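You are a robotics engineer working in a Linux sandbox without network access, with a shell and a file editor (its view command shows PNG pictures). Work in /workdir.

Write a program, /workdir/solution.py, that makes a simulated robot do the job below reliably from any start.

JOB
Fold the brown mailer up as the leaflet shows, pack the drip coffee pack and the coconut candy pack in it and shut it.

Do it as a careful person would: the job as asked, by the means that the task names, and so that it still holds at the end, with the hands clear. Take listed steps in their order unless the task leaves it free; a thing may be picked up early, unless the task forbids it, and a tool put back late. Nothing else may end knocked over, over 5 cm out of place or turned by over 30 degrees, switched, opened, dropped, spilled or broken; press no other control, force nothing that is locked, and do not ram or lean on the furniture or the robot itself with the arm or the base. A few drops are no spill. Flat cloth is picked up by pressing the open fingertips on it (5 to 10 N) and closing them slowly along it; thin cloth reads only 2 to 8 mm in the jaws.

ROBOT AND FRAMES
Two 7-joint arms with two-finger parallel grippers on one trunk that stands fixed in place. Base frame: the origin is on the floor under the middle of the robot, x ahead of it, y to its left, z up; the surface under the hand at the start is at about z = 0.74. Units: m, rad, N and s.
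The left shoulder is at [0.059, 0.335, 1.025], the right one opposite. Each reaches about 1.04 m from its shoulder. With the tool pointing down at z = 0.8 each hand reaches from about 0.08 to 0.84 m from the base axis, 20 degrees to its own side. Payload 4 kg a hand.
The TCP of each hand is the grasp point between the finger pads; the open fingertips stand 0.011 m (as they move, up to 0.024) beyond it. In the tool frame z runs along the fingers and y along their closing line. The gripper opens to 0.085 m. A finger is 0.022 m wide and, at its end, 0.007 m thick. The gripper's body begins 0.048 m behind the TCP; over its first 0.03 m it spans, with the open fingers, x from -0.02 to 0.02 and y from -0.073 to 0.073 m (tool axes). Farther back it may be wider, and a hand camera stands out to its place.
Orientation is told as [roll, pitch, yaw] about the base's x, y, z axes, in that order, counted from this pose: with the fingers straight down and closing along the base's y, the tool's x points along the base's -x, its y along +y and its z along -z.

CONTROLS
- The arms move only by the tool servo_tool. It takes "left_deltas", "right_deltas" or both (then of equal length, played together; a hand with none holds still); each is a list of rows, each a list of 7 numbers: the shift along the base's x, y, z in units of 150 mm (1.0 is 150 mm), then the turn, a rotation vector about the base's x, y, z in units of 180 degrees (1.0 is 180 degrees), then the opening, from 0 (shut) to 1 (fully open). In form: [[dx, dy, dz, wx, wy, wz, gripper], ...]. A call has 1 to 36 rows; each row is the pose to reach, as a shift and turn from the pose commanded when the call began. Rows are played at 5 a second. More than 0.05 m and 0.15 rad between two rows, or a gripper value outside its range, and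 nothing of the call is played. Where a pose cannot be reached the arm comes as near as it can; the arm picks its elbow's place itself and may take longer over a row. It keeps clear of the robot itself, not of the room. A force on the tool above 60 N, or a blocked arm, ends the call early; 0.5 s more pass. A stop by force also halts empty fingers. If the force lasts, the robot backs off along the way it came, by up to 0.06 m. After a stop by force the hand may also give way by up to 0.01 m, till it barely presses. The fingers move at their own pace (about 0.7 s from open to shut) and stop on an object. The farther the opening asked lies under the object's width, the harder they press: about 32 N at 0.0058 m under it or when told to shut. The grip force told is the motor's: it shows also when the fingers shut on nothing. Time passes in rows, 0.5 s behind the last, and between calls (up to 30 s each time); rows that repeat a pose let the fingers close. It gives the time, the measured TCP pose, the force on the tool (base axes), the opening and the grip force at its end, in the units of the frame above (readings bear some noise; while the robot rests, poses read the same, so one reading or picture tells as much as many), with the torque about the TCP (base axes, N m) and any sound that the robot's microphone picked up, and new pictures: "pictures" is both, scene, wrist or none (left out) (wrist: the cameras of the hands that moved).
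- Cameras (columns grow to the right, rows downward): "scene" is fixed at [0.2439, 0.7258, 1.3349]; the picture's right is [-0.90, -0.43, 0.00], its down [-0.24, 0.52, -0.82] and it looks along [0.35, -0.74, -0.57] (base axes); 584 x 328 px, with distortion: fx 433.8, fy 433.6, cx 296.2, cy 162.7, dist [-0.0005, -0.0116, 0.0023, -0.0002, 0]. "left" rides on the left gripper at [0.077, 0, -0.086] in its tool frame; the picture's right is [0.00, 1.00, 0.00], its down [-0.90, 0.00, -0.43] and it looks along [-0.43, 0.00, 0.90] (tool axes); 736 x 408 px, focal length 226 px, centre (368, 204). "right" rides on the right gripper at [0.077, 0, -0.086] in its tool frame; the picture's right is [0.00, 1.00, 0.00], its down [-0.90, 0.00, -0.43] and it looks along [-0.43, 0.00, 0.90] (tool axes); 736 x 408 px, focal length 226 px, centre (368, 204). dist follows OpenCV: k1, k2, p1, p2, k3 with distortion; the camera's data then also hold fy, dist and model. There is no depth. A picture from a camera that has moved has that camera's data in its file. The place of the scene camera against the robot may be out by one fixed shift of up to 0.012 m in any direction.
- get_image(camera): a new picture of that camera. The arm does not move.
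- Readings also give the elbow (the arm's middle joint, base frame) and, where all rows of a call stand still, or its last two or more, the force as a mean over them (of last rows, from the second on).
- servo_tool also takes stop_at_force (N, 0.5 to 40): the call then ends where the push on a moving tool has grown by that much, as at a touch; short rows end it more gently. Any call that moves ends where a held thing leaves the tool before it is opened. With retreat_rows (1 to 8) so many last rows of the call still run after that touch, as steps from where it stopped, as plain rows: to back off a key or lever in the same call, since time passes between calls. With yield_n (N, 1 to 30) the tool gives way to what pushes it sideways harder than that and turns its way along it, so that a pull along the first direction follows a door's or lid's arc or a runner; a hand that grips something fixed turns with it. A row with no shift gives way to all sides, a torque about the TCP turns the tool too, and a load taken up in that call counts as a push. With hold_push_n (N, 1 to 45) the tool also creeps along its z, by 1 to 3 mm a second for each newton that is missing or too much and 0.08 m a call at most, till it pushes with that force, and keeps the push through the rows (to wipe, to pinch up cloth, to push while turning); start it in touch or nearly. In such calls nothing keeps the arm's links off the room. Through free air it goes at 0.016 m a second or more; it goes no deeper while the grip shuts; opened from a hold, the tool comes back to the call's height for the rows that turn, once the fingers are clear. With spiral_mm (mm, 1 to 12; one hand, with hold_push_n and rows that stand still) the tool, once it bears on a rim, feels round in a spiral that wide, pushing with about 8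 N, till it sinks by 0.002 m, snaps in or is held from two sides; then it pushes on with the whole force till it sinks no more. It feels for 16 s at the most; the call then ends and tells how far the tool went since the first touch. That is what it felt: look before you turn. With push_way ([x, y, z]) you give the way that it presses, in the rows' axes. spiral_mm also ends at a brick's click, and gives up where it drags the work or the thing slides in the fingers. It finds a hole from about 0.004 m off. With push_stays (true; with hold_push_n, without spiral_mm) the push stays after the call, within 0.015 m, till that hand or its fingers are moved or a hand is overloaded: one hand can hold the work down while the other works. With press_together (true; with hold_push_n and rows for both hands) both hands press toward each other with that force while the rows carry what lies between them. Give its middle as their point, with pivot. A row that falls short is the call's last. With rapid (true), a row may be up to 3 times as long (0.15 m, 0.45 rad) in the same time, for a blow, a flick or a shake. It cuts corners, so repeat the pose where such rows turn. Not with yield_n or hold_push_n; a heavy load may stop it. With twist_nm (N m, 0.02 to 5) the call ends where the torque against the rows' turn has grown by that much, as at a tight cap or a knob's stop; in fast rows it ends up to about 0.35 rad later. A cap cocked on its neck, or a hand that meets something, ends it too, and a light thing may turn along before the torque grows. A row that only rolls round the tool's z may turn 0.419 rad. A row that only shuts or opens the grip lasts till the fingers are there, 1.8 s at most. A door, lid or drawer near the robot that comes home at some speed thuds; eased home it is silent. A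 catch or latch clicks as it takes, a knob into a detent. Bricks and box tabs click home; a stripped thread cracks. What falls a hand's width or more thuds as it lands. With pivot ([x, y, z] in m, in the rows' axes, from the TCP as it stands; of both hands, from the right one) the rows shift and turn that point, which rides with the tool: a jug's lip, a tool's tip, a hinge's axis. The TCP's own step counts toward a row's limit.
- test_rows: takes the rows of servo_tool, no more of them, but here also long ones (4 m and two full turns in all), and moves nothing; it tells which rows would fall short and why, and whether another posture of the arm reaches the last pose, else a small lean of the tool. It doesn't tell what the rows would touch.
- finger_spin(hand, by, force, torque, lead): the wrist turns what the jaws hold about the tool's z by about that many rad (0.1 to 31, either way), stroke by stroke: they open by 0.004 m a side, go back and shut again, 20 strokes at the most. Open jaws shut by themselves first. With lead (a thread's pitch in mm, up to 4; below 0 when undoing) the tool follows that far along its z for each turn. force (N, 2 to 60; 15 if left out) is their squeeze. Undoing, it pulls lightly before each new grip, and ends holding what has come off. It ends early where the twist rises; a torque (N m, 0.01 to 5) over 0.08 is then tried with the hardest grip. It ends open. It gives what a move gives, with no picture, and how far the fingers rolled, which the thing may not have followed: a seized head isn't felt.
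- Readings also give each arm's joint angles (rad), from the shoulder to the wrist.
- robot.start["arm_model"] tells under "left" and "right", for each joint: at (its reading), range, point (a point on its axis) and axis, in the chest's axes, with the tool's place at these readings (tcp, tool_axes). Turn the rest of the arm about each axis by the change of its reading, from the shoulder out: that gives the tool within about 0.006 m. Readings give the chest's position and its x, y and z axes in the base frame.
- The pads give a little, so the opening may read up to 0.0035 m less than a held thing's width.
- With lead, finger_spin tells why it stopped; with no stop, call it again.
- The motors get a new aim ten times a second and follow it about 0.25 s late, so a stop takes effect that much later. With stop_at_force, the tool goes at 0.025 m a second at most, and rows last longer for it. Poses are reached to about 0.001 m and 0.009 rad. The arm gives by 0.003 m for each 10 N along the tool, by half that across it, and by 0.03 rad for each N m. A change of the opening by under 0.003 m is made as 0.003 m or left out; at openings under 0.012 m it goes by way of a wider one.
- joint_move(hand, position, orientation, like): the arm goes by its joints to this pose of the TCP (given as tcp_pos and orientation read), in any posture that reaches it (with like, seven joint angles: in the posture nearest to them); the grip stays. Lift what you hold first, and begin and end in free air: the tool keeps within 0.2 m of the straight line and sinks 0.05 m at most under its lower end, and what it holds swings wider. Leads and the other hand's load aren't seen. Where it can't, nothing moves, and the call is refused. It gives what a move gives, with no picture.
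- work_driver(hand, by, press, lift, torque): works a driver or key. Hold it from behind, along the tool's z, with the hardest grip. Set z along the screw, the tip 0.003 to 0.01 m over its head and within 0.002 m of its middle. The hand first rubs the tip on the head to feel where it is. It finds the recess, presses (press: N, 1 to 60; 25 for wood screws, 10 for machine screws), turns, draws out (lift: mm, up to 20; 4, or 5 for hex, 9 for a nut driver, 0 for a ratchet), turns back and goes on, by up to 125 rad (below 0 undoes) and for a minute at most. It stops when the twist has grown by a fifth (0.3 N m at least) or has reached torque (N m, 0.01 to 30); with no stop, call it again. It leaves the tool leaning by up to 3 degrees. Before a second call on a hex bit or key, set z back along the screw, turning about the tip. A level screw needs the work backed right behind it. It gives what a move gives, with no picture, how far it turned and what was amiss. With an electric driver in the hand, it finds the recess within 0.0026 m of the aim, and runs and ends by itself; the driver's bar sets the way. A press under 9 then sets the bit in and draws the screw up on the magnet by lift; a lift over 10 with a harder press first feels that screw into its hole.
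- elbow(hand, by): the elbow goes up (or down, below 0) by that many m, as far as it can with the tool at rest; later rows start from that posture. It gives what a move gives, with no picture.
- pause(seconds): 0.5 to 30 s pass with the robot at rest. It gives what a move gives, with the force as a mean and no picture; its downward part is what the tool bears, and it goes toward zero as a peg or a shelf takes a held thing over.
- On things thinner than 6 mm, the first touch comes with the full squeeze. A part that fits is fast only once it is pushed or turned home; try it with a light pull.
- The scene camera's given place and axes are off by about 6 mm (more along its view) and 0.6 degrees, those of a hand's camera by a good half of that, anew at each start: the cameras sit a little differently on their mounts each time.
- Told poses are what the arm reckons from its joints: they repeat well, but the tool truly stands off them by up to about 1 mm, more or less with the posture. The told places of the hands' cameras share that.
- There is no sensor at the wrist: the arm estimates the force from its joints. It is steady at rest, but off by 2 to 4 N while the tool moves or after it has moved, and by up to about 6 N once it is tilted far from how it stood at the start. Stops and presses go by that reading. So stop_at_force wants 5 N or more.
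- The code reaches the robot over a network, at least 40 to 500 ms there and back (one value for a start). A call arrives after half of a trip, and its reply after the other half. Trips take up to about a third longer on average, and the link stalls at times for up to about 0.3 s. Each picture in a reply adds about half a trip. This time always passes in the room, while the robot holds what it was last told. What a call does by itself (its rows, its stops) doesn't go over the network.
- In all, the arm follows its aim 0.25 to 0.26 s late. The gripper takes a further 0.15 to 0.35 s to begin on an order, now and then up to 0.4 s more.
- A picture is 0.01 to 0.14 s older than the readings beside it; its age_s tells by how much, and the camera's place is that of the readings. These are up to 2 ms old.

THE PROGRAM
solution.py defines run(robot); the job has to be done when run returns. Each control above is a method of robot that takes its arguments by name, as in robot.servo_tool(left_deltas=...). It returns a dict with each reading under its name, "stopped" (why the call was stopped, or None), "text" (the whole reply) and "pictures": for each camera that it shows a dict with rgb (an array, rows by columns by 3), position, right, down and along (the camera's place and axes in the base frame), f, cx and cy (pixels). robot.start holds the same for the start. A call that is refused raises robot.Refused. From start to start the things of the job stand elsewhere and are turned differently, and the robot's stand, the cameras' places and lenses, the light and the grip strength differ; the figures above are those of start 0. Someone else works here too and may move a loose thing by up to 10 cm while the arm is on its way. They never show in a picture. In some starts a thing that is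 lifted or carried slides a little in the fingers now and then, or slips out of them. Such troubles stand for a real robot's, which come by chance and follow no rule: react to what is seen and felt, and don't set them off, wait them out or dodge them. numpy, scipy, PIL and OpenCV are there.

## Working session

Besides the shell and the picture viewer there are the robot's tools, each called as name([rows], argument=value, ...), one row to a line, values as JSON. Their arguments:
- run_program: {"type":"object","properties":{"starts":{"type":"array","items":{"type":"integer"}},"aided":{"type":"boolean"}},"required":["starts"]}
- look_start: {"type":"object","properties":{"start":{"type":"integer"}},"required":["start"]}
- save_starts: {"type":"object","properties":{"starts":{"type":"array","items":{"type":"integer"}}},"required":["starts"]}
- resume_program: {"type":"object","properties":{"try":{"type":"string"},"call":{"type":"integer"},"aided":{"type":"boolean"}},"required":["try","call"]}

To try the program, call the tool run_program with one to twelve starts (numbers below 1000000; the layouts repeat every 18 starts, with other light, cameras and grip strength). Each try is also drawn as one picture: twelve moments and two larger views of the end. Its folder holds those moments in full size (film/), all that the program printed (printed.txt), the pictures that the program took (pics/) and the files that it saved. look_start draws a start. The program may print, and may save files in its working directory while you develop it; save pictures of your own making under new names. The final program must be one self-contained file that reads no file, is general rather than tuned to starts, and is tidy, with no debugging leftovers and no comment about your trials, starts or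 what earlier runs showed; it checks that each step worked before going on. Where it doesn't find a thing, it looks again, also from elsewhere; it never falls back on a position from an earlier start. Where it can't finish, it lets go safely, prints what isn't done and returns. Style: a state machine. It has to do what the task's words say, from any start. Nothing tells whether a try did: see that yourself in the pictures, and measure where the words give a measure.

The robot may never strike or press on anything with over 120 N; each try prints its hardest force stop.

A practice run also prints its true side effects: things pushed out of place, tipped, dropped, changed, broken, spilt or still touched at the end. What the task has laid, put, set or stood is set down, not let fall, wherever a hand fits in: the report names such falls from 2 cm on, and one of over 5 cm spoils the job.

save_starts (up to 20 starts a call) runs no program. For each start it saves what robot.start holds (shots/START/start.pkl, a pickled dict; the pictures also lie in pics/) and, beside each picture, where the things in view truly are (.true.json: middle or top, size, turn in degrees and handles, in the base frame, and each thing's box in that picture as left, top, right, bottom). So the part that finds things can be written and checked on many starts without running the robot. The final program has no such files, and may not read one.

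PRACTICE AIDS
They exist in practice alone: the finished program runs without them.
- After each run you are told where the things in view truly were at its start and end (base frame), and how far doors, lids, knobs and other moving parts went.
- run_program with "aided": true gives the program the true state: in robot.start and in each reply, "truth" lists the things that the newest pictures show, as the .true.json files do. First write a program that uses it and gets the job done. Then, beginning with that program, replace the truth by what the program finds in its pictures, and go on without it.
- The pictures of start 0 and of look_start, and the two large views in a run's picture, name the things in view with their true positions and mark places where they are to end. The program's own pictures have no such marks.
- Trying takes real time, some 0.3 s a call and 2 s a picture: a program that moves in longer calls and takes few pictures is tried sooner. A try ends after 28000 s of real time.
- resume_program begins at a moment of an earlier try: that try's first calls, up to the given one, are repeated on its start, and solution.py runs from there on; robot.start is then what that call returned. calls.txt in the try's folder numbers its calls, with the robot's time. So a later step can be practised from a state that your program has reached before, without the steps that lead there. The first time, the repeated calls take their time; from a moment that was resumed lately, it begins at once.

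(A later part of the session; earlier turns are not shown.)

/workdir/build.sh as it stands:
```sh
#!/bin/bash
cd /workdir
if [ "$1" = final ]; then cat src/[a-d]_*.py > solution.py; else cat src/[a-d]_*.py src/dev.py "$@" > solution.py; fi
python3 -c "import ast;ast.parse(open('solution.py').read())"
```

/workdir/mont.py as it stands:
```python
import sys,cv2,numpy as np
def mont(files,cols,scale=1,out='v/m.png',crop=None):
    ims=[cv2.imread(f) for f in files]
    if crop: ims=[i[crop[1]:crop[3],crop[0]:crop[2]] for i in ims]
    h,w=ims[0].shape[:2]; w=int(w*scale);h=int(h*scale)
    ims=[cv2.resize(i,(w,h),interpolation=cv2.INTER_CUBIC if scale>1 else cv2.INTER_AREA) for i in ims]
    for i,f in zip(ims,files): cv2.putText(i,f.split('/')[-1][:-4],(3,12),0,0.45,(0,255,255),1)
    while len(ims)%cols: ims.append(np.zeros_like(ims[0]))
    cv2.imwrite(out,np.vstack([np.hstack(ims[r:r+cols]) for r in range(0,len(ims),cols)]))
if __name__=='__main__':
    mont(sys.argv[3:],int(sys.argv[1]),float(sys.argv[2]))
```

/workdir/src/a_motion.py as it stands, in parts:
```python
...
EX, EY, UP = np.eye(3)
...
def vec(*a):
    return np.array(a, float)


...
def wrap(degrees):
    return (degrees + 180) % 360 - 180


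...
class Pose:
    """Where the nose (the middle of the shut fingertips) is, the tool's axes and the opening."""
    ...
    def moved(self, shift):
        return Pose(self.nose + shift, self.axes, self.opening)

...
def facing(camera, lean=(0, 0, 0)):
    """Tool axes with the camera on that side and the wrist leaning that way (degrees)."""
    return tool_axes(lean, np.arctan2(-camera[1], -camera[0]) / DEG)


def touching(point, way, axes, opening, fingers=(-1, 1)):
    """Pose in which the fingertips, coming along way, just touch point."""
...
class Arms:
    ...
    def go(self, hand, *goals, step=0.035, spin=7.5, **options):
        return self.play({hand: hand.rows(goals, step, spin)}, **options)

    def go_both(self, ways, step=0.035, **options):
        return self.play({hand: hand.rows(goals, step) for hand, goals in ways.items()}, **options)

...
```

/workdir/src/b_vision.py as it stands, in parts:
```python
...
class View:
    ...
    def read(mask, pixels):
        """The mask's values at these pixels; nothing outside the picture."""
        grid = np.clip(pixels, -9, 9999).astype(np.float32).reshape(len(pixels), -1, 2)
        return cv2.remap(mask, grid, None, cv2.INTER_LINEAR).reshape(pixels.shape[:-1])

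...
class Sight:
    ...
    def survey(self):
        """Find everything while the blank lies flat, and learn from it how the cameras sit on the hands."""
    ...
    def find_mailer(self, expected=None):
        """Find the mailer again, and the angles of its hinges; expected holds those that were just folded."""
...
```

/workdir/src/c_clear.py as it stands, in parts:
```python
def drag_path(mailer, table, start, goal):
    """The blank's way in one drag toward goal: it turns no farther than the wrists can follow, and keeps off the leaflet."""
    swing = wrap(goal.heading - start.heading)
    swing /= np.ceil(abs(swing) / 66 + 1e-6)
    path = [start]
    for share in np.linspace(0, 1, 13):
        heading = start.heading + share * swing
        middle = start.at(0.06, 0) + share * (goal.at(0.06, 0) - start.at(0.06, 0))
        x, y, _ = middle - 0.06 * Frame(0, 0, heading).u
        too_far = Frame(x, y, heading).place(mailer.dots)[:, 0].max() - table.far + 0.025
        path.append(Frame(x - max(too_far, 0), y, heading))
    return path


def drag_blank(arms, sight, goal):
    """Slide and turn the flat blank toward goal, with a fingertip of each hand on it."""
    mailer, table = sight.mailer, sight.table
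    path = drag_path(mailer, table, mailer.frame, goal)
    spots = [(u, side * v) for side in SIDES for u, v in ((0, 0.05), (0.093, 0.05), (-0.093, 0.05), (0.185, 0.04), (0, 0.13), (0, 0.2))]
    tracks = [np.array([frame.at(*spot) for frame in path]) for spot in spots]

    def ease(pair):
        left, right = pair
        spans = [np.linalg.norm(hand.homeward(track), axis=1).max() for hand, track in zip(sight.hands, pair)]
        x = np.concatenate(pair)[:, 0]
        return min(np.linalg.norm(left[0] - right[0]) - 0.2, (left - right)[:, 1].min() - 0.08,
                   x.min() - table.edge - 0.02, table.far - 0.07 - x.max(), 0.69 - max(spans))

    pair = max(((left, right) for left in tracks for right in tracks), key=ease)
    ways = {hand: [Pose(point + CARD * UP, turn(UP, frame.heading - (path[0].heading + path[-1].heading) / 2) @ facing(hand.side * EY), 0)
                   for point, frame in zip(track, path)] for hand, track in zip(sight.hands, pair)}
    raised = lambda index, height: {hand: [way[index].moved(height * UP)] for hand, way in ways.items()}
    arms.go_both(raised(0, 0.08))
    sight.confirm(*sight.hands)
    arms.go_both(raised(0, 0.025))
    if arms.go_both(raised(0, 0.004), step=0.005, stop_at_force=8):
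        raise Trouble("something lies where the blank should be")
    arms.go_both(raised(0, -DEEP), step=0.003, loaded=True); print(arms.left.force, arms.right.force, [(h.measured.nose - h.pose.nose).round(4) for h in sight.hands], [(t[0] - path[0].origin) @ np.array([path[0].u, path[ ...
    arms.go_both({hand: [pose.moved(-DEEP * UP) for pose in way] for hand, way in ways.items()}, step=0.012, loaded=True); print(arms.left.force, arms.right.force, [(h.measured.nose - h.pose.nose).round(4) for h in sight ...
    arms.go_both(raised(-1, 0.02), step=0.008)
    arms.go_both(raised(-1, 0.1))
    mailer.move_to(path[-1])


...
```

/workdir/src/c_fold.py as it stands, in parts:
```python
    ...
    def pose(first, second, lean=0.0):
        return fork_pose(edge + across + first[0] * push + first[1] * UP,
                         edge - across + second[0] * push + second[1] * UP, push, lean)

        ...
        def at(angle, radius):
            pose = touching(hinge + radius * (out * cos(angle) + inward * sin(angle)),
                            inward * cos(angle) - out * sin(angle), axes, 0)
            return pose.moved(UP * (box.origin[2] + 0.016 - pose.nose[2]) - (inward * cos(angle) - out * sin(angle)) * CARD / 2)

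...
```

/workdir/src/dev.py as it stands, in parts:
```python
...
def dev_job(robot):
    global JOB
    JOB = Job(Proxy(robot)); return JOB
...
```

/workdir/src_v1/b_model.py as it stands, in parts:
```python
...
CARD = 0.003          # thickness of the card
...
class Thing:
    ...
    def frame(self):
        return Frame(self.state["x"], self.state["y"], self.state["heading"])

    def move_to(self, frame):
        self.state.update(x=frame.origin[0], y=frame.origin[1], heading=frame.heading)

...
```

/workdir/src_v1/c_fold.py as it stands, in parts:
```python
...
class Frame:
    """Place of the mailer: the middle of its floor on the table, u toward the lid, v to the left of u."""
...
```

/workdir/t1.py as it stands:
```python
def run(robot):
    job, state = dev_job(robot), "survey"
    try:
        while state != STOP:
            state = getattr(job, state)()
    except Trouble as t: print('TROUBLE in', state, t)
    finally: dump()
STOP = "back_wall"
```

resume_program(try="036_start0", call=20)

```text
start 0: the program ran to its end; ended at 115 s after 44 calls; force stops 0; side effects: none; picture: runs/037_start0/film.png
truly, at the start (base frame, m): brown mailer middle [0.491, 0.015, 0.741], turned -90.0 degrees; drip coffee pack middle [0.686, 0.346, 0.749], turned -47.0 degrees; brown mailer inside top [0.495, 0.015, 0.743], turned -90.0 degrees; coconut candy pack middle [0.645, -0.21, 0.749], turned 109.0 degrees; brown mailer left inner wall middle [0.49, 0.214, 0.741], turned to 0.0 degrees (shut 90.0, open 0.0); brown mailer left wall top middle [0.49, 0.18, 0.741], turned to 0.0 degrees (shut 90.0, open 0.0); brown mailer left outer wall middle [0.491, 0.145, 0.741], turned to 0.0 degrees (shut 90.0, open 0.0); brown mailer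 left front ear middle [0.399, 0.137, 0.741], turned to -0.0 degrees (shut 90.0, open 0.0); brown mailer left back ear middle [0.582, 0.137, 0.741], turned to 0.0 degrees (shut 90.0, open 0.0); brown mailer right front ear middle [0.399, -0.108, 0.741], turned to -0.0 degrees (shut 90.0, open 0.0); brown mailer right wall top middle [0.491, -0.15, 0.741], turned to 0.0 degrees (shut 90.0, open 0.0); brown mailer right outer wall middle [0.491, -0.115, 0.741], turned to 0.0 degrees (shut 90.0, open 0.0); brown mailer right inner wall middle [0.491, -0.184, 0.741], turned to 0.0 degrees (shut 90.0, open 0.0); brown mailer right back ear middle [0.583, -0.107, 0.741], turned to 0.0 degrees (shut 90.0, open 0.0); brown mailer front wall middle [0.398, 0.015, 0.741], turned to 0.0 degrees (shut 90.0, open 0.0); brown mailer left lid wing middle [0.676, 0.126, 0.741], turned to 0.0 degrees (shut 90.0, open 0.0)
truly, at the end (base frame, m): brown mailer middle [0.553, 0.0, 0.742], turned -41.0 degrees; drip coffee pack middle [0.686, 0.346, 0.749], turned -47.0 degrees; brown mailer inside top [0.556, 0.003, 0.743], turned -41.0 degrees; coconut candy pack middle [0.679, -0.271, 0.749], turned 109.0 degrees; brown mailer left lid wing middle [0.59, 0.212, 0.742], turned to 0.0 degrees (shut 90.0, open 0.0); brown mailer right front ear middle [0.586, -0.15, 0.742], turned to 0.1 degrees (shut 90.0, open 0.0); brown mailer left back ear middle [0.52, 0.149, 0.742], turned to 0.1 degrees (shut 90.0, open 0.0); brown mailer right outer wall middle [0.652, -0.085, 0.742], turned to 0.0 degrees (shut 90.0, open 0.0); brown mailer right wall top middle [0.678, -0.108, 0.742], turned to -0.0 degrees (shut 90.0, open 0.0); brown mailer lid middle [0.673, 0.14, 0.741], turned to 0.0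 degrees (shut 90.0, open 0.0); brown mailer right inner wall middle [0.704, -0.13, 0.742], turned to 0.0 degrees (shut 90.0, open 0.0); brown mailer front wall middle [0.493, -0.071, 0.742], turned to 0.0 degrees (shut 90.0, open 0.0); brown mailer tuck flap middle [0.73, 0.206, 0.742], turned to 0.0 degrees (shut 90.0, open 0.0); brown mailer back wall middle [0.614, 0.07, 0.742], turned to -0.0 degrees (shut 90.0, open 0.0); brown mailer left outer wall middle [0.454, 0.084, 0.742], turned to 0.0 degrees (shut 90.0, open 0.0); brown mailer left wall top middle [0.428, 0.107, 0.742], turned to -0.1 degrees (shut 90.0, open 0.0)
truly, parts that move: brown mailer left inner wall turns from 90 (shut) to 0 (open) degrees: 0 at the start, 0 to 0.1 on the way, 0.1 at the end; brown mailer left wall top turns from 90 (shut) to 0 (open) degrees: 0 at the start, -0.1 to 0 on the way, -0.1 at the end; brown mailer left outer wall turns from 90 (shut) to 0 (open) degrees: 0 at the start, 0 to 0 on the way, 0 at the end; brown mailer left front ear turns from 90 (shut) to 0 (open) degrees: -0 at the start, -0 to 0.1 on the way, 0.1 at the end; brown mailer left back ear turns from 90 (shut) to 0 (open) degrees: 0 at the start, 0 to 0.1 on the way, 0.1 at the end; brown mailer right front ear turns from 90 (shut) to 0 (open) degrees: -0 at the start, -0 to 0.1 on the way, 0.1 at the end; brown mailer right wall top turns from 90 (shut) to 0 (open) degrees: 0 at the start, 0 to 0 on the way, -0 at the end; brown mailer right outer wall turns from 90 (shut) to 0 (open) degrees: 0 at the start, 0 to 0 on the way, 0 at the end
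   drip (0.686,0.344,133) [227   9] 
   coco (0.679,-0.270,109) [414  39] 
[survey] #8 t=52 (0.491,0.015,0) [629   0]
  edge 0.320 far 0.848 mounts [array([-0.4, -1.2,  0.5, -0.5,  0.2,  0.2]), array([ 0.1, -2.5, -0.4, -0.1,  0.5, -0.3])]
[-3.2  3.1  7.8] [-3.4  1.4  5.6] [array([ 0.    , -0.0004,  0.0031]), array([0.    , 0.0009, 0.0028])] [array([0. , 0.2]), array([-0.093, -0.05 ])]
[1.1 2.6 7.5] [-4.5  2.8  4.7] [array([ 0.001 , -0.0008,  0.0029]), array([-0.0011,  0.0015,  0.0027])] 45.000000000000014
[look] #20 t=76 (0.531,-0.007,27) [595   3]
[-2.7  3.  10.5] [-3.   0.3  9.5] [array([ 0.0002, -0.0001,  0.006 ]), array([-0.    , -0.    ,  0.0059])] [array([0.185, 0.04 ]), array([-0.093,  0.05 ])]
[6.5 1.  8. ] [-2.7  1.2 10.1] [array([ 0.005 , -0.    ,  0.0061]), array([0.0002, 0.0018, 0.0054])] 90.0
[look] #32 t=96 (0.546,-0.010,64) [591   2]
[-3.2  2.3 11.4] [-4.5 -0.5 10.7] [array([-0.0004, -0.0004,  0.006 ]), array([ 0.0001, -0.    ,  0.0055])] [array([0.185, 0.04 ]), array([-0.093,  0.05 ])]
[-4.9  2.4  9.5] [ 0.6 -4.7 11.5] [array([-0.0004,  0.0005,  0.006 ]), array([ 0.0035, -0.002 ,  0.0056])] 45.00000000000001
[look] #44 t=114 (0.553,-0.000,49) [616   1]
```

```bash
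cd /workdir && cat > t2.py <<'E'
def run(robot):
    job = dev_job(robot); job.survey(); arms = job.arms; h = arms.left
    for deep, step, d, yaw in ((.006, .012, (0, .07), 0), (.006, .035, (0, -.07), 0), (.006, .003, (0, .07), 0), (.015, .012, (0, -.07), 0), (.002, .012, (0, .07), 0), (.006, .012, (.04, -.06), 0), (.006, .012, (-.04, .06), 1)):
        b = job.mailer.frame; p = Pose(b.at(.03, 0, CARD), facing(EY, (0, 0, 0) if not yaw else (12, 12, 0)), 0); d = vec(*d, 0)
        if yaw: p = touching(b.at(.03, 0, CARD), -UP, p.axes, 0)
        arms.go(h, p.moved(.1 * UP), p.moved(.01 * UP)); f0 = h.force
        arms.go(h, p.moved(-deep * UP), step=.003, loaded=True); f1 = h.force
        arms.go(h, p.moved(d - deep * UP), step=step, loaded=True); f2 = h.force
        arms.go(h, p.moved(d + .02 * UP), p.moved(d + .1 * UP), step=.01)
        job.mailer.move_to(Frame(*(b.origin + d)[:2], b.heading)); job.sight.find_mailer()
        print(deep, step, d, 'moved', job.mailer.frame.at(.03, 0) - b.at(.03, 0), f0, f1, f2)
E
./build.sh t2.py
```

```text
(no output)
```

resume_program(try="036_start0", call=20)

```text
start 0: the program ran to its end; ended at 160 s after 57 calls; force stops 0; side effects: none; picture: runs/038_start0/film.png
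truly, at the start (base frame, m): brown mailer middle [0.491, 0.015, 0.741], turned -90.0 degrees; drip coffee pack middle [0.686, 0.346, 0.749], turned -47.0 degrees; brown mailer inside top [0.495, 0.015, 0.743], turned -90.0 degrees; coconut candy pack middle [0.645, -0.21, 0.749], turned 109.0 degrees; brown mailer left inner wall middle [0.49, 0.214, 0.741], turned to 0.0 degrees (shut 90.0, open 0.0); brown mailer left wall top middle [0.49, 0.18, 0.741], turned to 0.0 degrees (shut 90.0, open 0.0); brown mailer left outer wall middle [0.491, 0.145, 0.741], turned to 0.0 degrees (shut 90.0, open 0.0); brown mailer left front ear middle [0.399, 0.137, 0.741], turned to -0.0 degrees (shut 90.0, open 0.0); brown mailer left back ear middle [0.582, 0.137, 0.741], turned to 0.0 degrees (shut 90.0, open 0.0); brown mailer right front ear middle [0.399, -0.108, 0.741], turned to -0.0 degrees (shut 90.0, open 0.0); brown mailer right wall top middle [0.491, -0.15, 0.741], turned to 0.0 degrees (shut 90.0, open 0.0); brown mailer right outer wall middle [0.491, -0.115, 0.741], turned to 0.0 degrees (shut 90.0, open 0.0); brown mailer right inner wall middle [0.491, -0.184, 0.741], turned to 0.0 degrees (shut 90.0, open 0.0); brown mailer right back ear middle [0.583, -0.107, 0.741], turned to 0.0 degrees (shut 90.0, open 0.0); brown mailer front wall middle [0.398, 0.015, 0.741], turned to 0.0 degrees (shut 90.0, open 0.0); brown mailer left lid wing middle [0.676, 0.126, 0.741], turned to 0.0 degrees (shut 90.0, open 0.0)
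truly, at the end (base frame, m): brown mailer middle [0.497, 0.055, 0.742], turned -93.0 degrees; drip coffee pack middle [0.686, 0.346, 0.749], turned -47.0 degrees; brown mailer inside top [0.501, 0.055, 0.743], turned -93.0 degrees; coconut candy pack middle [0.679, -0.271, 0.749], turned 109.0 degrees; brown mailer right back ear middle [0.583, -0.071, 0.742], turned to 0.1 degrees (shut 90.0, open 0.0); brown mailer left inner wall middle [0.506, 0.254, 0.742], turned to -0.0 degrees (shut 90.0, open 0.0); brown mailer left wall top middle [0.504, 0.22, 0.742], turned to -0.0 degrees (shut 90.0, open 0.0); brown mailer right inner wall middle [0.488, -0.144, 0.742], turned to 0.0 degrees (shut 90.0, open 0.0); brown mailer right wall top middle [0.489, -0.109, 0.742], turned to 0.0 degrees (shut 90.0, open 0.0); brown mailer left back ear middle [0.594, 0.173, 0.742], turned to 0.1 degrees (shut 90.0, open 0.0); brown mailer right outer wall middle [0.491, -0.075, 0.742], turned to 0.0 degrees (shut 90.0, open 0.0); brown mailer left outer wall middle [0.502, 0.185, 0.742], turned to 0.0 degrees (shut 90.0, open 0.0); brown mailer right lid wing middle [0.677, -0.063, 0.742], turned to 0.0 degrees (shut 90.0, open 0.0); brown mailer left lid wing middle [0.687, 0.157, 0.742], turned to 0.0 degrees (shut 90.0, open 0.0); brown mailer back wall middle [0.59, 0.051, 0.741], turned to -0.0 degrees (shut 90.0, open 0.0); brown mailer left front ear middle [0.41, 0.182, 0.742], turned to 0.1 degrees (shut 90.0, open 0.0)
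truly, parts that move: brown mailer left inner wall turns from 90 (shut) to 0 (open) degrees: 0 at the start, 0 to 0 on the way, -0 at the end; brown mailer left wall top turns from 90 (shut) to 0 (open) degrees: 0 at the start, 0 to 0 on the way, -0 at the end; brown mailer left outer wall turns from 90 (shut) to 0 (open) degrees: 0 at the start, 0 to 0.1 on the way, 0 at the end; brown mailer left front ear turns from 90 (shut) to 0 (open) degrees: -0 at the start, -0 to 0.1 on the way, 0.1 at the end; brown mailer left back ear turns from 90 (shut) to 0 (open) degrees: 0 at the start, 0 to 0.1 on the way, 0.1 at the end; brown mailer right front ear turns from 90 (shut) to 0 (open) degrees: -0 at the start, -0 to 0.1 on the way, 0.1 at the end; brown mailer right wall top turns from 90 (shut) to 0 (open) degrees: 0 at the start, 0 to 0 on the way, 0 at the end; brown mailer right outer wall turns from 90 (shut) to 0 (open) degrees: 0 at the start, 0 to 0 on the way, 0 at the end
   drip (0.687,0.344,133) [224  10] 
   coco (0.678,-0.270,109) [413  45] 
[survey] #8 t=52 (0.491,0.015,0) [627   0]
  edge 0.320 far 0.848 mounts [array([-0.4, -1.2,  0.6, -0.5,  0.3,  0.1]), array([ 0.1, -2.5, -0.5, -0.1,  0.6, -0.4])]
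[look] #15 t=72 (0.493,0.070,-1) [627   0]
0.006 0.012 [0.   0.07 0.  ] moved [0.0015 0.0547 0.    ] [-0.6  0.7  1.8] [-2.7  3.4 12.2] [ 0.3 -3.3  8.1]
[look] #22 t=85 (0.494,0.022,-1) [615   0]
0.006 0.035 [ 0.   -0.07  0.  ] moved [ 0.001  -0.0486  0.    ] [-0.2  1.4  0.8] [-3.   3.5 11.2] [-1.8  7.  13.5]
[look] #29 t=103 (0.495,0.078,-2) [629   0]
0.006 0.003 [0.   0.07 0.  ] moved [0.0016 0.0555 0.    ] [-0.7  2.   1.1] [-1.9  3.1 11.1] [-1.2 -2.7 10. ]
[look] #36 t=118 (0.497,0.018,-2) [626   0]
0.015 0.012 [ 0.   -0.07  0.  ] moved [ 0.0021 -0.0595  0.    ] [1.  0.8 0.4] [-7.8  5.1 27.2] [ 0.3 12.4 24.7]
[look] #43 t=131 (0.498,0.055,-3) [602   0]
0.002 0.012 [0.   0.07 0.  ] moved [0.0001 0.0365 0.    ] [0.9 2.3 1. ] [-0.2  1.6  5.1] [-0.1 -1.3  6.9]
[look] #50 t=145 (0.529,0.008,-2) [601   0]
0.006 0.012 [ 0.04 -0.06  0.  ] moved [ 0.0315 -0.0463  0.    ] [-0.1  0.2  0.9] [-2.7  3.4 12.9] [-2.4  5.1 11.1]
[look] #57 t=159 (0.497,0.055,-3) [627   0]
0.006 0.012 [-0.04  0.06  0.  ] moved [-0.032   0.0465  0.    ] [-0.1  1.5  1.8] [-3.2  2.2  8.4] [-0.2 -2.1  8.7]
```

```bash
cd /workdir && python3 - <<'E'
s=open('src/c_clear.py').read()
a=s.index("    arms.go_both(raised(0, -DEEP)"); b=s.index("    arms.go_both(raised(-1, 0.02)")
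s=s[:a]+"""    arms.go_both(raised(0, -0.011), step=0.003, loaded=True)
    arms.go_both({hand: [pose.moved(-0.011 * UP) for pose in way] for hand, way in ways.items()}, step=0.01, loaded=True)
"""+s[b:]
s=s.replace("""    swing = wrap(goal.heading - start.heading)
    swing /= np.ceil(abs(swing) / 66 + 1e-6)
    path = [start]""","""    swing = np.clip(1.25 * wrap(goal.heading - start.heading), -66, 66)     # the fingertips slip a little
    path = [start]""")
open('src/c_clear.py','w').write(s)
E
sed -i 's/STOP = .*/STOP = "done"/' t1.py; ./build.sh t1.py; python3 dry.py all back_wall | cut -c1-150
```

```text
0 surve e0 m0.37(l7) g270 | clear e0 m0.54(l6) g340 | place e0 m0.51(l6) g102 | place e0 m0.45(l6) g126 [(0.69, 0.35), (0.68, -0.28)]
1 surve e0 m0.51(l6) g299 | clear e0 m0.58(l6) g306 | place e0 m0.32(r7) g118 | place e0 m0.57(l6) g176 [(0.7, 0.34), (0.7, -0.26)]
2 surve e0 m0.53(l6) g293 | clear e0 m0.41(l6) g360 | place e0 m0.51(l6) g132 | place e0 m0.50(l6) g173 | place e0 m0.52(l6) g166 [(0.7, 0.4), (0.69, 
3 surve e0 m0.50(l7) g275 | clear e0 m0.56(r6) g360 | place e0 m0.57(l7) g91 | place e0 m0.51(l6) g181 | place e0 m0.52(l6) g174 [(0.74, 0.35), (0.71,
4 surve e0 m0.43(l6) g299 | clear e0 m0.60(r6) g360 | place e0 m0.41(r7) g81 | place e0 m0.62(l6) g176 [(0.76, 0.34), (0.69, -0.23)]
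5 surve e0 m0.50(l6) g281 | clear e0 m0.54(l6) g360 | place e0 m0.39(l7) g77 | place e0 m0.58(r6) g181 | place e0 m0.57(r6) g174 [(0.83, 0.37), (0.72,
6 surve e0 m0.50(l7) g283 | clear e0 m0.59(r6) g353 | place e0 m0.53(l6) g159 [(0.69, 0.35), (0.72, -0.23)]
7 surve e0 m0.46(r6) g280 | clear e0 m0.61(r4) g305 | place e0 m0.48(r7) g145 | place e0 m0.31(r7) g171 | place e0 m0.49(l6) g172 [(0.72, 0.33), (0.69
8 surve e0 m0.48(r6) g299 | clear e0 m0.53(l6) g360 | place e0 m0.16(r7) g123 | place e0 m0.60(l6) g175 [(0.68, 0.45), (0.8, -0.24)]
9 surve e0 m0.41(l6) g299 | clear e0 m0.48(l6) g315 | place e0 m0.25(l7) g104 | place e0 m0.61(l6) g181 | place e0 m0.63(l6) g174 [(0.76, 0.32), (0.7,
10 surve e0 m0.51(l7) g256 | clear e0 m0.52(l6) g360 | place e0 m0.53(l6) g105 | place e0 m0.46(l6) g179 [(0.72, 0.35), (0.67, -0.28)]
11 surve e0 m0.50(r6) g299 | clear e0 m0.46(l6) g360 | place e0 m0.54(l6) g165 | place e0 m0.52(l6) g168 [(0.7, 0.34), (0.69, -0.37)]
12 surve e0 m0.37(r6) g299 | clear e0 m0.43(r6) g349 | place e0 m0.13(l7) g66 | place e0 m0.42(r7) g167 | place e0 m0.63(l6) g168 [(0.79, 0.23), (0.81
13 surve e0 m0.50(r6) g299 | clear e0 m0.65(l6) g360 | place e0 m0.58(l4) g156 | place e0 m0.61(l6) g175 [(0.69, 0.35), (0.68, -0.27)]
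14 surve e0 m0.49(l6) g297 | clear e0 m0.60(l6) g360 [(0.73, 0.42), (0.7, -0.26)]
15 surve e0 m0.44(l6) g299 | clear e0 m0.45(l6) g293 | place e0 m0.31(r7) g99 | place e0 m0.60(l6) g180 | place e0 m0.61(l6) g174 [(0.73, 0.43), (0.74
16 surve e0 m0.42(l6) g299 | clear e0 m0.61(r6) g360 | place e0 m0.14(l7) g168 [(0.73, 0.36), (0.71, -0.25)]
17 surve e0 m0.51(r6) g243 | clear e0 m0.46(l4) g360 | place e0 m0.35(r4) g212 | place e0 m0.42(r7) g160 | place e0 m0.46(l6) g166 [(0.7, 0.35), (0.82
```

run_program(starts=[0,11], aided=true)

```text
start 0: the program ran to its end; ended at 824 s after 307 calls; force stops 0; side effects: none; picture: runs/039_start0/film.png
truly, at the start (base frame, m): brown mailer middle [0.491, 0.015, 0.741], turned -90.0 degrees; drip coffee pack middle [0.686, 0.346, 0.749], turned -47.0 degrees; brown mailer inside top [0.495, 0.015, 0.743], turned -90.0 degrees; coconut candy pack middle [0.645, -0.21, 0.749], turned 109.0 degrees; brown mailer left inner wall middle [0.49, 0.214, 0.741], turned to 0.0 degrees (shut 90.0, open 0.0); brown mailer left wall top middle [0.49, 0.18, 0.741], turned to 0.0 degrees (shut 90.0, open 0.0); brown mailer left outer wall middle [0.491, 0.145, 0.741], turned to 0.0 degrees (shut 90.0, open 0.0); brown mailer left front ear middle [0.399, 0.137, 0.741], turned to -0.0 degrees (shut 90.0, open 0.0); brown mailer left back ear middle [0.582, 0.137, 0.741], turned to 0.0 degrees (shut 90.0, open 0.0); brown mailer right front ear middle [0.399, -0.108, 0.741], turned to -0.0 degrees (shut 90.0, open 0.0); brown mailer right wall top middle [0.491, -0.15, 0.741], turned to 0.0 degrees (shut 90.0, open 0.0); brown mailer right outer wall middle [0.491, -0.115, 0.741], turned to 0.0 degrees (shut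 90.0, open 0.0); brown mailer right inner wall middle [0.491, -0.184, 0.741], turned to 0.0 degrees (shut 90.0, open 0.0); brown mailer right back ear middle [0.583, -0.107, 0.741], turned to 0.0 degrees (shut 90.0, open 0.0); brown mailer front wall middle [0.398, 0.015, 0.741], turned to 0.0 degrees (shut 90.0, open 0.0); brown mailer left lid wing middle [0.676, 0.126, 0.741], turned to 0.0 degrees (shut 90.0, open 0.0)
truly, at the end (base frame, m): brown mailer left wall top middle [0.509, -0.095, 0.805], turned to 80.8 degrees (shut 90.0, open 0.0); brown mailer right wall top middle [0.508, 0.095, 0.805], turned to 80.7 degrees (shut 90.0, open 0.0); brown mailer left lid wing middle [0.508, -0.082, 0.779], turned to 101.8 degrees (shut 90.0, open 0.0); brown mailer left outer wall middle [0.509, -0.098, 0.773], turned to 89.6 degrees (shut 90.0, open 0.0); brown mailer left inner wall middle [0.509, -0.091, 0.775], turned to 98.5 degrees (shut 90.0, open 0.0); brown mailer right outer wall middle [0.508, 0.099, 0.773], turned to 89.6 degrees (shut 90.0, open 0.0); brown mailer right lid wing middle [0.508, 0.082, 0.779], turned to 101.9 degrees (shut 90.0, open 0.0); brown mailer right inner wall middle [0.508, 0.092, 0.775], turned to 98.6 degrees (shut 90.0, open 0.0); brown mailer lid middle [0.508, 0.0, 0.802], turned to 91.5 degrees (shut 90.0, open 0.0); brown mailer front wall middle [0.57, 0.0, 0.773], turned to 89.7 degrees (shut 90.0, open 0.0); brown mailer back wall middle [0.447, 0.0, 0.773], turned to 90.7 degrees (shut 90.0, open 0.0)
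truly, parts that move: brown mailer left inner wall turns from 90 (shut) to 0 (open) degrees: 0 at the start, 0 to 101.6 on the way, 98.5 at the end; brown mailer left wall top turns from 90 (shut) to 0 (open) degrees: 0 at the start, 0 to 91.6 on the way, 80.8 at the end; brown mailer left outer wall turns from 90 (shut) to 0 (open) degrees: 0 at the start, 0 to 90.6 on the way, 89.6 at the end; brown mailer left front ear turns from 90 (shut) to 0 (open) degrees: -0 at the start, -49.6 to 151.5 on the way, 89.6 at the end; brown mailer left back ear turns from 90 (shut) to 0 (open) degrees: 0 at the start, -56.6 to 149.8 on the way, 89.6 at the end; brown mailer right front ear turns from 90 (shut) to 0 (open) degrees: -0 at the start, -49.6 to 150.4 on the way, 89.6 at the end; brown mailer right wall top turns from 90 (shut) to 0 (open) degrees: 0 at the start, 0 to 99.1 on the way, 80.7 at the end; brown mailer right outer wall turns from 90 (shut) to 0 (open) degrees: 0 at the start, 0 to 90.4 on the way, 89.6 at the end
   drip (0.687,0.345,133) err [ 1. -1.] -0 [234   7] 
   coco (0.645,-0.209,108) err [0. 1.] -1 [514  27] 
[survey] #8 t=10 (0.491,0.015,0) err -0.0,0.0,0.2 [622   1]
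  edge 0.320 far 0.848 mounts [array([ 0.2, -0.3,  0.7, -1.3,  0.9,  0.5]), array([-0.2, -1.8, -0.2, -0.8,  0.2, -0.5])]
   coco (0.647,-0.214,109) err [ 2. -4.] -0 [167   4] 
[look] #20 t=38 (0.491,0.015,0) err 0.1,-0.2,0.2 [625   0]
[look] #32 t=58 (0.523,0.001,55) err 0.0,-0.2,-0.3 [607   1]
[look] #44 t=76 (0.548,-0.006,86) err -0.3,0.5,0.1 [614   1]
[look] #76 t=177 (0.549,-0.008,86) err -0.2,0.9,-0.3 F=25/25 B=90/89 lid=-12/-10 Lbe=-31/-31 Rbe=-31/-32 [478   3]
[look] #93 t=251 (0.544,-0.008,86) err -0.5,0.5,0.3 F=91/56 Lfe=-27/-15 Rfe=-27/-17 [610   6]
[confirm] #96 t=257 (0.544,-0.008,86) err -0.5,0.5,0.3 F=91/56 [287 106]
[look] #103 t=275 (0.501,0.000,180) err 0.1,0.5,0.1 [563  35]
[look] #123 t=331 (0.501,0.001,180) err -0.3,0.1,0.1 F=90/84 B=86/81 Lfe=89/107 Lbe=87/108 [557  36]
[look] #143 t=389 (0.501,0.000,180) err -0.1,0.3,0.1 F=86/84 B=81/81 Rfe=88/106 Rbe=86/109 [549  30]
  #175 heard click, click
[look] #180 t=472 (0.501,0.000,180) err 0.3,-0.7,0.3 B=88/87 Lo=90/89 Lt=81/70 Li=99/100 Lbe=90/89 [544  22]
  #209 heard click, click
[look] #214 t=546 (0.502,0.000,180) err 0.8,0.3,0.4 F=88/88 Ro=90/88 Rt=80/69 Ri=99/101 Rbe=90/81 [637  22]
   drip (0.684,0.346,133) err [-2. -0.] -0 [132   4] 
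0.00410004799998398
[look] #230 t=583 (0.502,0.000,180) err -0.1,0.1,0.4 [636  23]
   coco (0.681,-0.275,108) err [ 2. -2.] -1 [171   5] 
0.023400095999872028
[look+] #249 t=617 (0.504,0.000,180) err 2.3,0.3,0.4 B=89/84 lid=-12/-5 T=-1/-7 [807  21]
[look] #268 t=682 (0.506,0.000,180) err 0.4,0.4,0.4 T=61/34 Rfe=90/82 Rw=102/31 [643  41]
[look+] #286 t=732 (0.513,0.000,180) err 3.7,0.0,0.0 lid=-13/-9 T=61/48 Lw=102/107 [885  26]
[look] #307 t=823 (0.509,0.000,180) err 1.3,0.0,0.2 lid=-13/85 T=61/81 [813   0]

start 11: the program ran to its end; ended at 932 s after 313 calls; force stops 0; side effects: none; picture: runs/039_start11/film.png
truly, at the start (base frame, m): brown mailer middle [0.631, -0.049, 0.741], turned 29.0 degrees; drip coffee pack middle [0.672, 0.296, 0.749], turned -8.0 degrees; brown mailer inside top [0.629, -0.045, 0.743], turned 29.0 degrees; coconut candy pack middle [0.665, -0.368, 0.749], turned 74.0 degrees; brown mailer tuck flap middle [0.499, 0.19, 0.741], turned to -0.0 degrees (shut 90.0, open 0.0); brown mailer lid middle [0.541, 0.113, 0.741], turned to -0.0 degrees (shut 90.0, open 0.0); brown mailer left front ear middle [0.568, -0.188, 0.741], turned to -0.0 degrees (shut 90.0, open 0.0); brown mailer right lid wing middle [0.637, 0.167, 0.741], turned to 0.0 degrees (shut 90.0, open 0.0); brown mailer left lid wing middle [0.444, 0.06, 0.741], turned to 0.0 degrees (shut 90.0, open 0.0); brown mailer back wall middle [0.586, 0.033, 0.741], turned to -0.0 degrees (shut 90.0, open 0.0); brown mailer left inner wall middle [0.456, -0.145, 0.741], turned to 0.0 degrees (shut 90.0, open 0.0); brown mailer left wall top middle [0.486, -0.128, 0.741], turned to 0.0 degrees (shut 90.0, open 0.0); brown mailer left outer wall middle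 [0.517, -0.112, 0.741], turned to 0.0 degrees (shut 90.0, open 0.0); brown mailer right back ear middle [0.693, 0.091, 0.741], turned to 0.0 degrees (shut 90.0, open 0.0); brown mailer front wall middle [0.676, -0.13, 0.741], turned to 0.0 degrees (shut 90.0, open 0.0); brown mailer left back ear middle [0.479, -0.028, 0.741], turned to 0.0 degrees (shut 90.0, open 0.0)
truly, at the end (base frame, m): brown mailer middle [0.56, -0.064, 0.741], turned 95.0 degrees; coconut candy pack middle [0.556, -0.059, 0.771], turned -85.0 degrees; brown mailer left lid wing middle [0.539, -0.175, 0.851], turned to 20.0 degrees (shut 90.0, open 0.0); brown mailer tuck flap middle [0.582, -0.062, 0.895], turned to 76.0 degrees (shut 90.0, open 0.0); brown mailer lid middle [0.523, -0.067, 0.854], turned to 40.5 degrees (shut 90.0, open 0.0); brown mailer left inner wall middle [0.569, -0.171, 0.806], turned to 76.2 degrees (shut 90.0, open 0.0); brown mailer right lid wing middle [0.518, 0.043, 0.853], turned to 9.7 degrees (shut 90.0, open 0.0); brown mailer left wall top middle [0.571, -0.201, 0.794], turned to 36.5 degrees (shut 90.0, open 0.0); brown mailer left back ear middle [0.53, -0.163, 0.775], turned to 87.1 degrees (shut 90.0, open 0.0); brown mailer right inner wall middle [0.551, 0.047, 0.809], turned to 68.4 degrees (shut 90.0, open 0.0); brown mailer right wall top middle [0.549, 0.075, 0.793], turned to 37.6 degrees (shut 90.0, open 0.0); brown mailer left outer wall middle [0.57, -0.181, 0.766], turned to 51.3 degrees (shut 90.0, open 0.0); brown mailer left front ear middle [0.602, -0.157, 0.772], turned to 87.8 degrees (shut 90.0, open 0.0); brown mailer back wall middle [0.495, -0.069, 0.773], turned to 82.5 degrees (shut 90.0, open 0.0); brown mailer right outer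 wall middle [0.55, 0.055, 0.766], turned to 49.5 degrees (shut 90.0, open 0.0); brown mailer front wall middle [0.621, -0.059, 0.773], turned to 89.8 degrees (shut 90.0, open 0.0)
truly, parts that move: brown mailer tuck flap turns from 90 (shut) to 0 (open) degrees: -0 at the start, -0.9 to 128.4 on the way, 76 at the end; brown mailer lid turns from 90 (shut) to 0 (open) degrees: -0 at the start, -26.4 to 69.2 on the way, 40.5 at the end; brown mailer left front ear turns from 90 (shut) to 0 (open) degrees: -0 at the start, -40 to 150 on the way, 87.8 at the end; brown mailer right lid wing turns from 90 (shut) to 0 (open) degrees: 0 at the start, -6.5 to 96.1 on the way, 9.7 at the end; brown mailer left lid wing turns from 90 (shut) to 0 (open) degrees: 0 at the start, 0 to 95.8 on the way, 20 at the end; brown mailer back wall turns from 90 (shut) to 0 (open) degrees: -0 at the start, -0 to 152.9 on the way, 82.5 at the end; brown mailer left inner wall turns from 90 (shut) to 0 (open) degrees: 0 at the start, 0 to 118.7 on the way, 76.2 at the end; brown mailer left wall top turns from 90 (shut) to 0 (open) degrees: 0 at the start, 0 to 72.6 on the way, 36.5 at the end
   drip (0.671,0.296,171) err [-1.  0.] -1 [230  10] 
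   coco (0.665,-0.367,73) err [0. 1.] -1 [197  44] 
[survey] #8 t=12 (0.630,-0.048,119) err -1.2,0.8,0.3 [591   2]
  edge 0.422 far 0.938 mounts [array([-0.1, -0.9,  0.9, -0.5,  0. ,  0.7]), array([ 0.1, -1.5, -2. ,  1.1,  0.1,  1.1])]
   drip (0.671,0.294,-8) err [-1. -2.] 0 [92  9] 
   coco (0.664,-0.367,74) err [-1.  1.] -0 [175   0] 
[look] #29 t=66 (0.630,-0.049,119) err -1.2,0.5,0.3 [595   2]
[look] #41 t=89 (0.587,-0.016,100) err -0.1,0.5,0.6 [589   3]
[look] #53 t=109 (0.561,-0.002,91) err -0.3,0.5,-0.0 [598   4]
[look] #86 t=218 (0.560,-0.005,91) err -1.0,0.8,0.7 F=27/27 B=89/88 lid=-11/-9 Lbe=-28/-28 Rbe=-28/-28 [464   6]
[look] #104 t=299 (0.555,-0.004,91) err -1.2,-0.0,0.4 F=89/55 Lfe=-21/-13 Rfe=-21/-14 [607   4]
[confirm] #107 t=305 (0.555,-0.004,91) err -1.2,-0.0,0.4 F=89/55 [257 108]
[look] #114 t=324 (0.517,0.000,180) err -1.0,0.3,0.2 [528  29]
[look] #134 t=386 (0.517,0.001,180) err -1.1,0.2,0.2 F=90/83 B=85/81 Lfe=88/68 Lbe=87/89 [545  24]
[look] #154 t=448 (0.517,0.000,180) err -0.4,0.5,0.2 F=84/81 B=81/80 T=-1/-6 Rfe=88/101 Rbe=88/80 [544  28]
[look] #189 t=529 (0.517,0.001,180) err -0.3,-0.2,0.2 Lo=50/50 Lt=37/65 Li=70/96 [488  50]
[look] #225 t=614 (0.516,0.001,180) err -1.4,0.2,0.4 Ro=51/49 Rt=45/59 Ri=65/95 [486  35]
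   drip (0.704,0.342,172) err [-2. -1.] 0 [96  8] 
[confirm] #233 t=631 (0.516,0.001,180) err -1.4,0.2,0.4 B=83/84 [247  69]
0.004100347998759024
[look] #241 t=650 (0.516,0.001,180) err -1.0,-0.2,0.3 [479  28]
   coco (0.686,-0.366,73) err [-0.  1.] 0 [176   0] 
[confirm] #249 t=671 (0.516,0.001,180) err -1.0,-0.2,0.3 [239  99]
0.024000095999872073
[look] #257 t=689 (0.516,0.001,180) err -0.8,-0.1,0.4 [480  27]
[look] #276 t=768 (0.518,-0.001,181) err -2.2,0.6,0.4 F=83/88 B=83/92 lid=-8/-8 T=60/40 Rt=48/17 Ri=70/90 Rw=56/97 [535  19]
[look] #291 t=830 (0.522,0.001,181) err -1.3,0.2,0.2 F=83/89 B=83/92 lid=2/2 T=59/39 Lt=40/24 Li=78/73 Lw=56/105 Rw=52/95 [509  17]
[look] #313 t=931 (0.547,-0.056,185) err -12.8,8.1,-0.1 F=83/78 B=82/93 lid=40/34 T=76/76 Lt=36/21 Lw=20/106 Rt=38/3 Rw=10/95 [499 115]
```

```bash
cd /workdir
ls runs/039_start11 runs/039_start11/pics | grep -v json | tr '\n' ' '; sed -n 154,190p runs/039_start11/calls.txt | tr '\n' ';'; echo; sed -n 143,180p runs/039_start0/calls.txt | tr '\n' ';'; python3 mont.py 2 1 runs/039_start11/pics/10[34]_*.png runs/039_start11/pics/15[34]_*.png runs/039_start11/pics/18[89]_*.png
```

```text
runs/039_start11: calls.txt data.pkl film film.png pics printed.txt solution.py  runs/039_start11/pics: 000_left.png 000_right.png 000_scene.png 001_left.png 002_right.png 004_left.png 005_right.png 009_left.png 010_right.png 013_left.png 025_right.png 037_left.png 038_right.png 040_left.png 041_right.png 052_left.png 053_right.png 055_left.png 056_right.png 067_left.png 068_right.png 070_right.png 071_left.png 109_left.png 110_right.png 112_right.png 113_left.png 131_left.png 132_right.png 134_right.png 135_left.png 142_left.png 143_right.png 145_left.png 146_right.png 165_left.png 166_right.png 168_right.png 169_left.png 188_left.png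 189_right.png 191_left.png 192_right.png 226_left.png 227_right.png 229_right.png 230_left.png 265_left.png 266_right.png 268_left.png 273_left.png 274_right.png 282_left.png 283_right.png 285_right.png 290_right.png 291_left.png 299_left.png 300_right.png 320_left.png 321_right.png 336_left.png 337_right.png 360_left.png 361_right.png 154 449.0 s get_image;155 451.9 s servo_tool;156 452.2 s get_image;157 452.9 s get_image;158 454.8 s servo_tool;159 457.3 s servo_tool;160 459.0 s servo_tool;161 460.8 s servo_tool;162 464.5 s servo_tool;163 466.6 s servo_tool;164 467.8 s servo_tool;165 470.3 s servo_tool;166 475.4 s servo_tool;167 479.3 s servo_tool;168 481.6 s servo_tool;169 482.9 s servo_tool;170 487.2 s servo_tool;171 491.3 s servo_tool;172 493.2 s servo_tool;173 494.9 s servo_tool;174 497.4 s servo_tool;175 499.3 s servo_tool;176 501.2 s servo_tool;177 502.9 s servo_tool;178 504.8 s servo_tool;179 506.7 s servo_tool;180 508.6 s servo_tool;181 510.8 s servo_tool;182 515.1 s servo_tool;183 517.6 s servo_tool;184 520.6 s servo_tool;185 522.9 s servo_tool;186 525.8 s servo_tool;187 529.3 s servo_tool;188 529.7 s get_image;189 530.3 s get_image;190 533.7 s servo_tool;
143 390.1 s get_image;144 393.5 s servo_tool;145 393.7 s get_image;146 394.1 s get_image;147 396.0 s servo_tool;148 398.5 s servo_tool;149 400.0 s servo_tool;150 401.9 s servo_tool;151 404.7 s servo_tool;152 406.8 s servo_tool;153 407.7 s servo_tool;154 410.3 s servo_tool;155 415.2 s servo_tool;156 419.1 s servo_tool;157 421.1 s servo_tool;158 422.9 s servo_tool;159 427.1 s servo_tool;160 431.6 s servo_tool;161 433.4 s servo_tool;162 434.9 s servo_tool;163 437.2 s servo_tool;164 439.0 s servo_tool;165 440.8 s servo_tool;166 442.7 s servo_tool;167 444.7 s servo_tool;168 446.0 s servo_tool;169 448.3 s servo_tool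;170 450.5 s servo_tool;171 452.0 s servo_tool;172 453.8 s servo_tool;173 457.2 s servo_tool;174 459.6 s servo_tool;175 462.4 s servo_tool;176 464.7 s servo_tool;177 468.2 s servo_tool;178 472.4 s servo_tool;179 472.7 s get_image;180 473.1 s get_image;[ WARN:0@0.011] global loadsave.cpp:275 findDecoder imread_('runs/039_start11/pics/10[34]_*.png'): can't open/read file: check file path/integrity
[ WARN:0@0.011] global loadsave.cpp:275 findDecoder imread_('runs/039_start11/pics/15[34]_*.png'): can't open/read file: check file path/integrity
Traceback (most recent call last):
  File "/workdir/mont.py", line 11, in <module>
    mont(sys.argv[3:],int(sys.argv[1]),float(sys.argv[2]))
    ~~~~^^^^^^^^^^^^^^^^^^^^^^^^^^^^^^^^^^^^^^^^^^^^^^^^^^
  File "/workdir/mont.py", line 5, in mont
    h,w=ims[0].shape[:2]; w=int(w*scale);h=int(h*scale)
        ^^^^^^^^^^^^
AttributeError: 'NoneType' object has no attribute 'shape'
```

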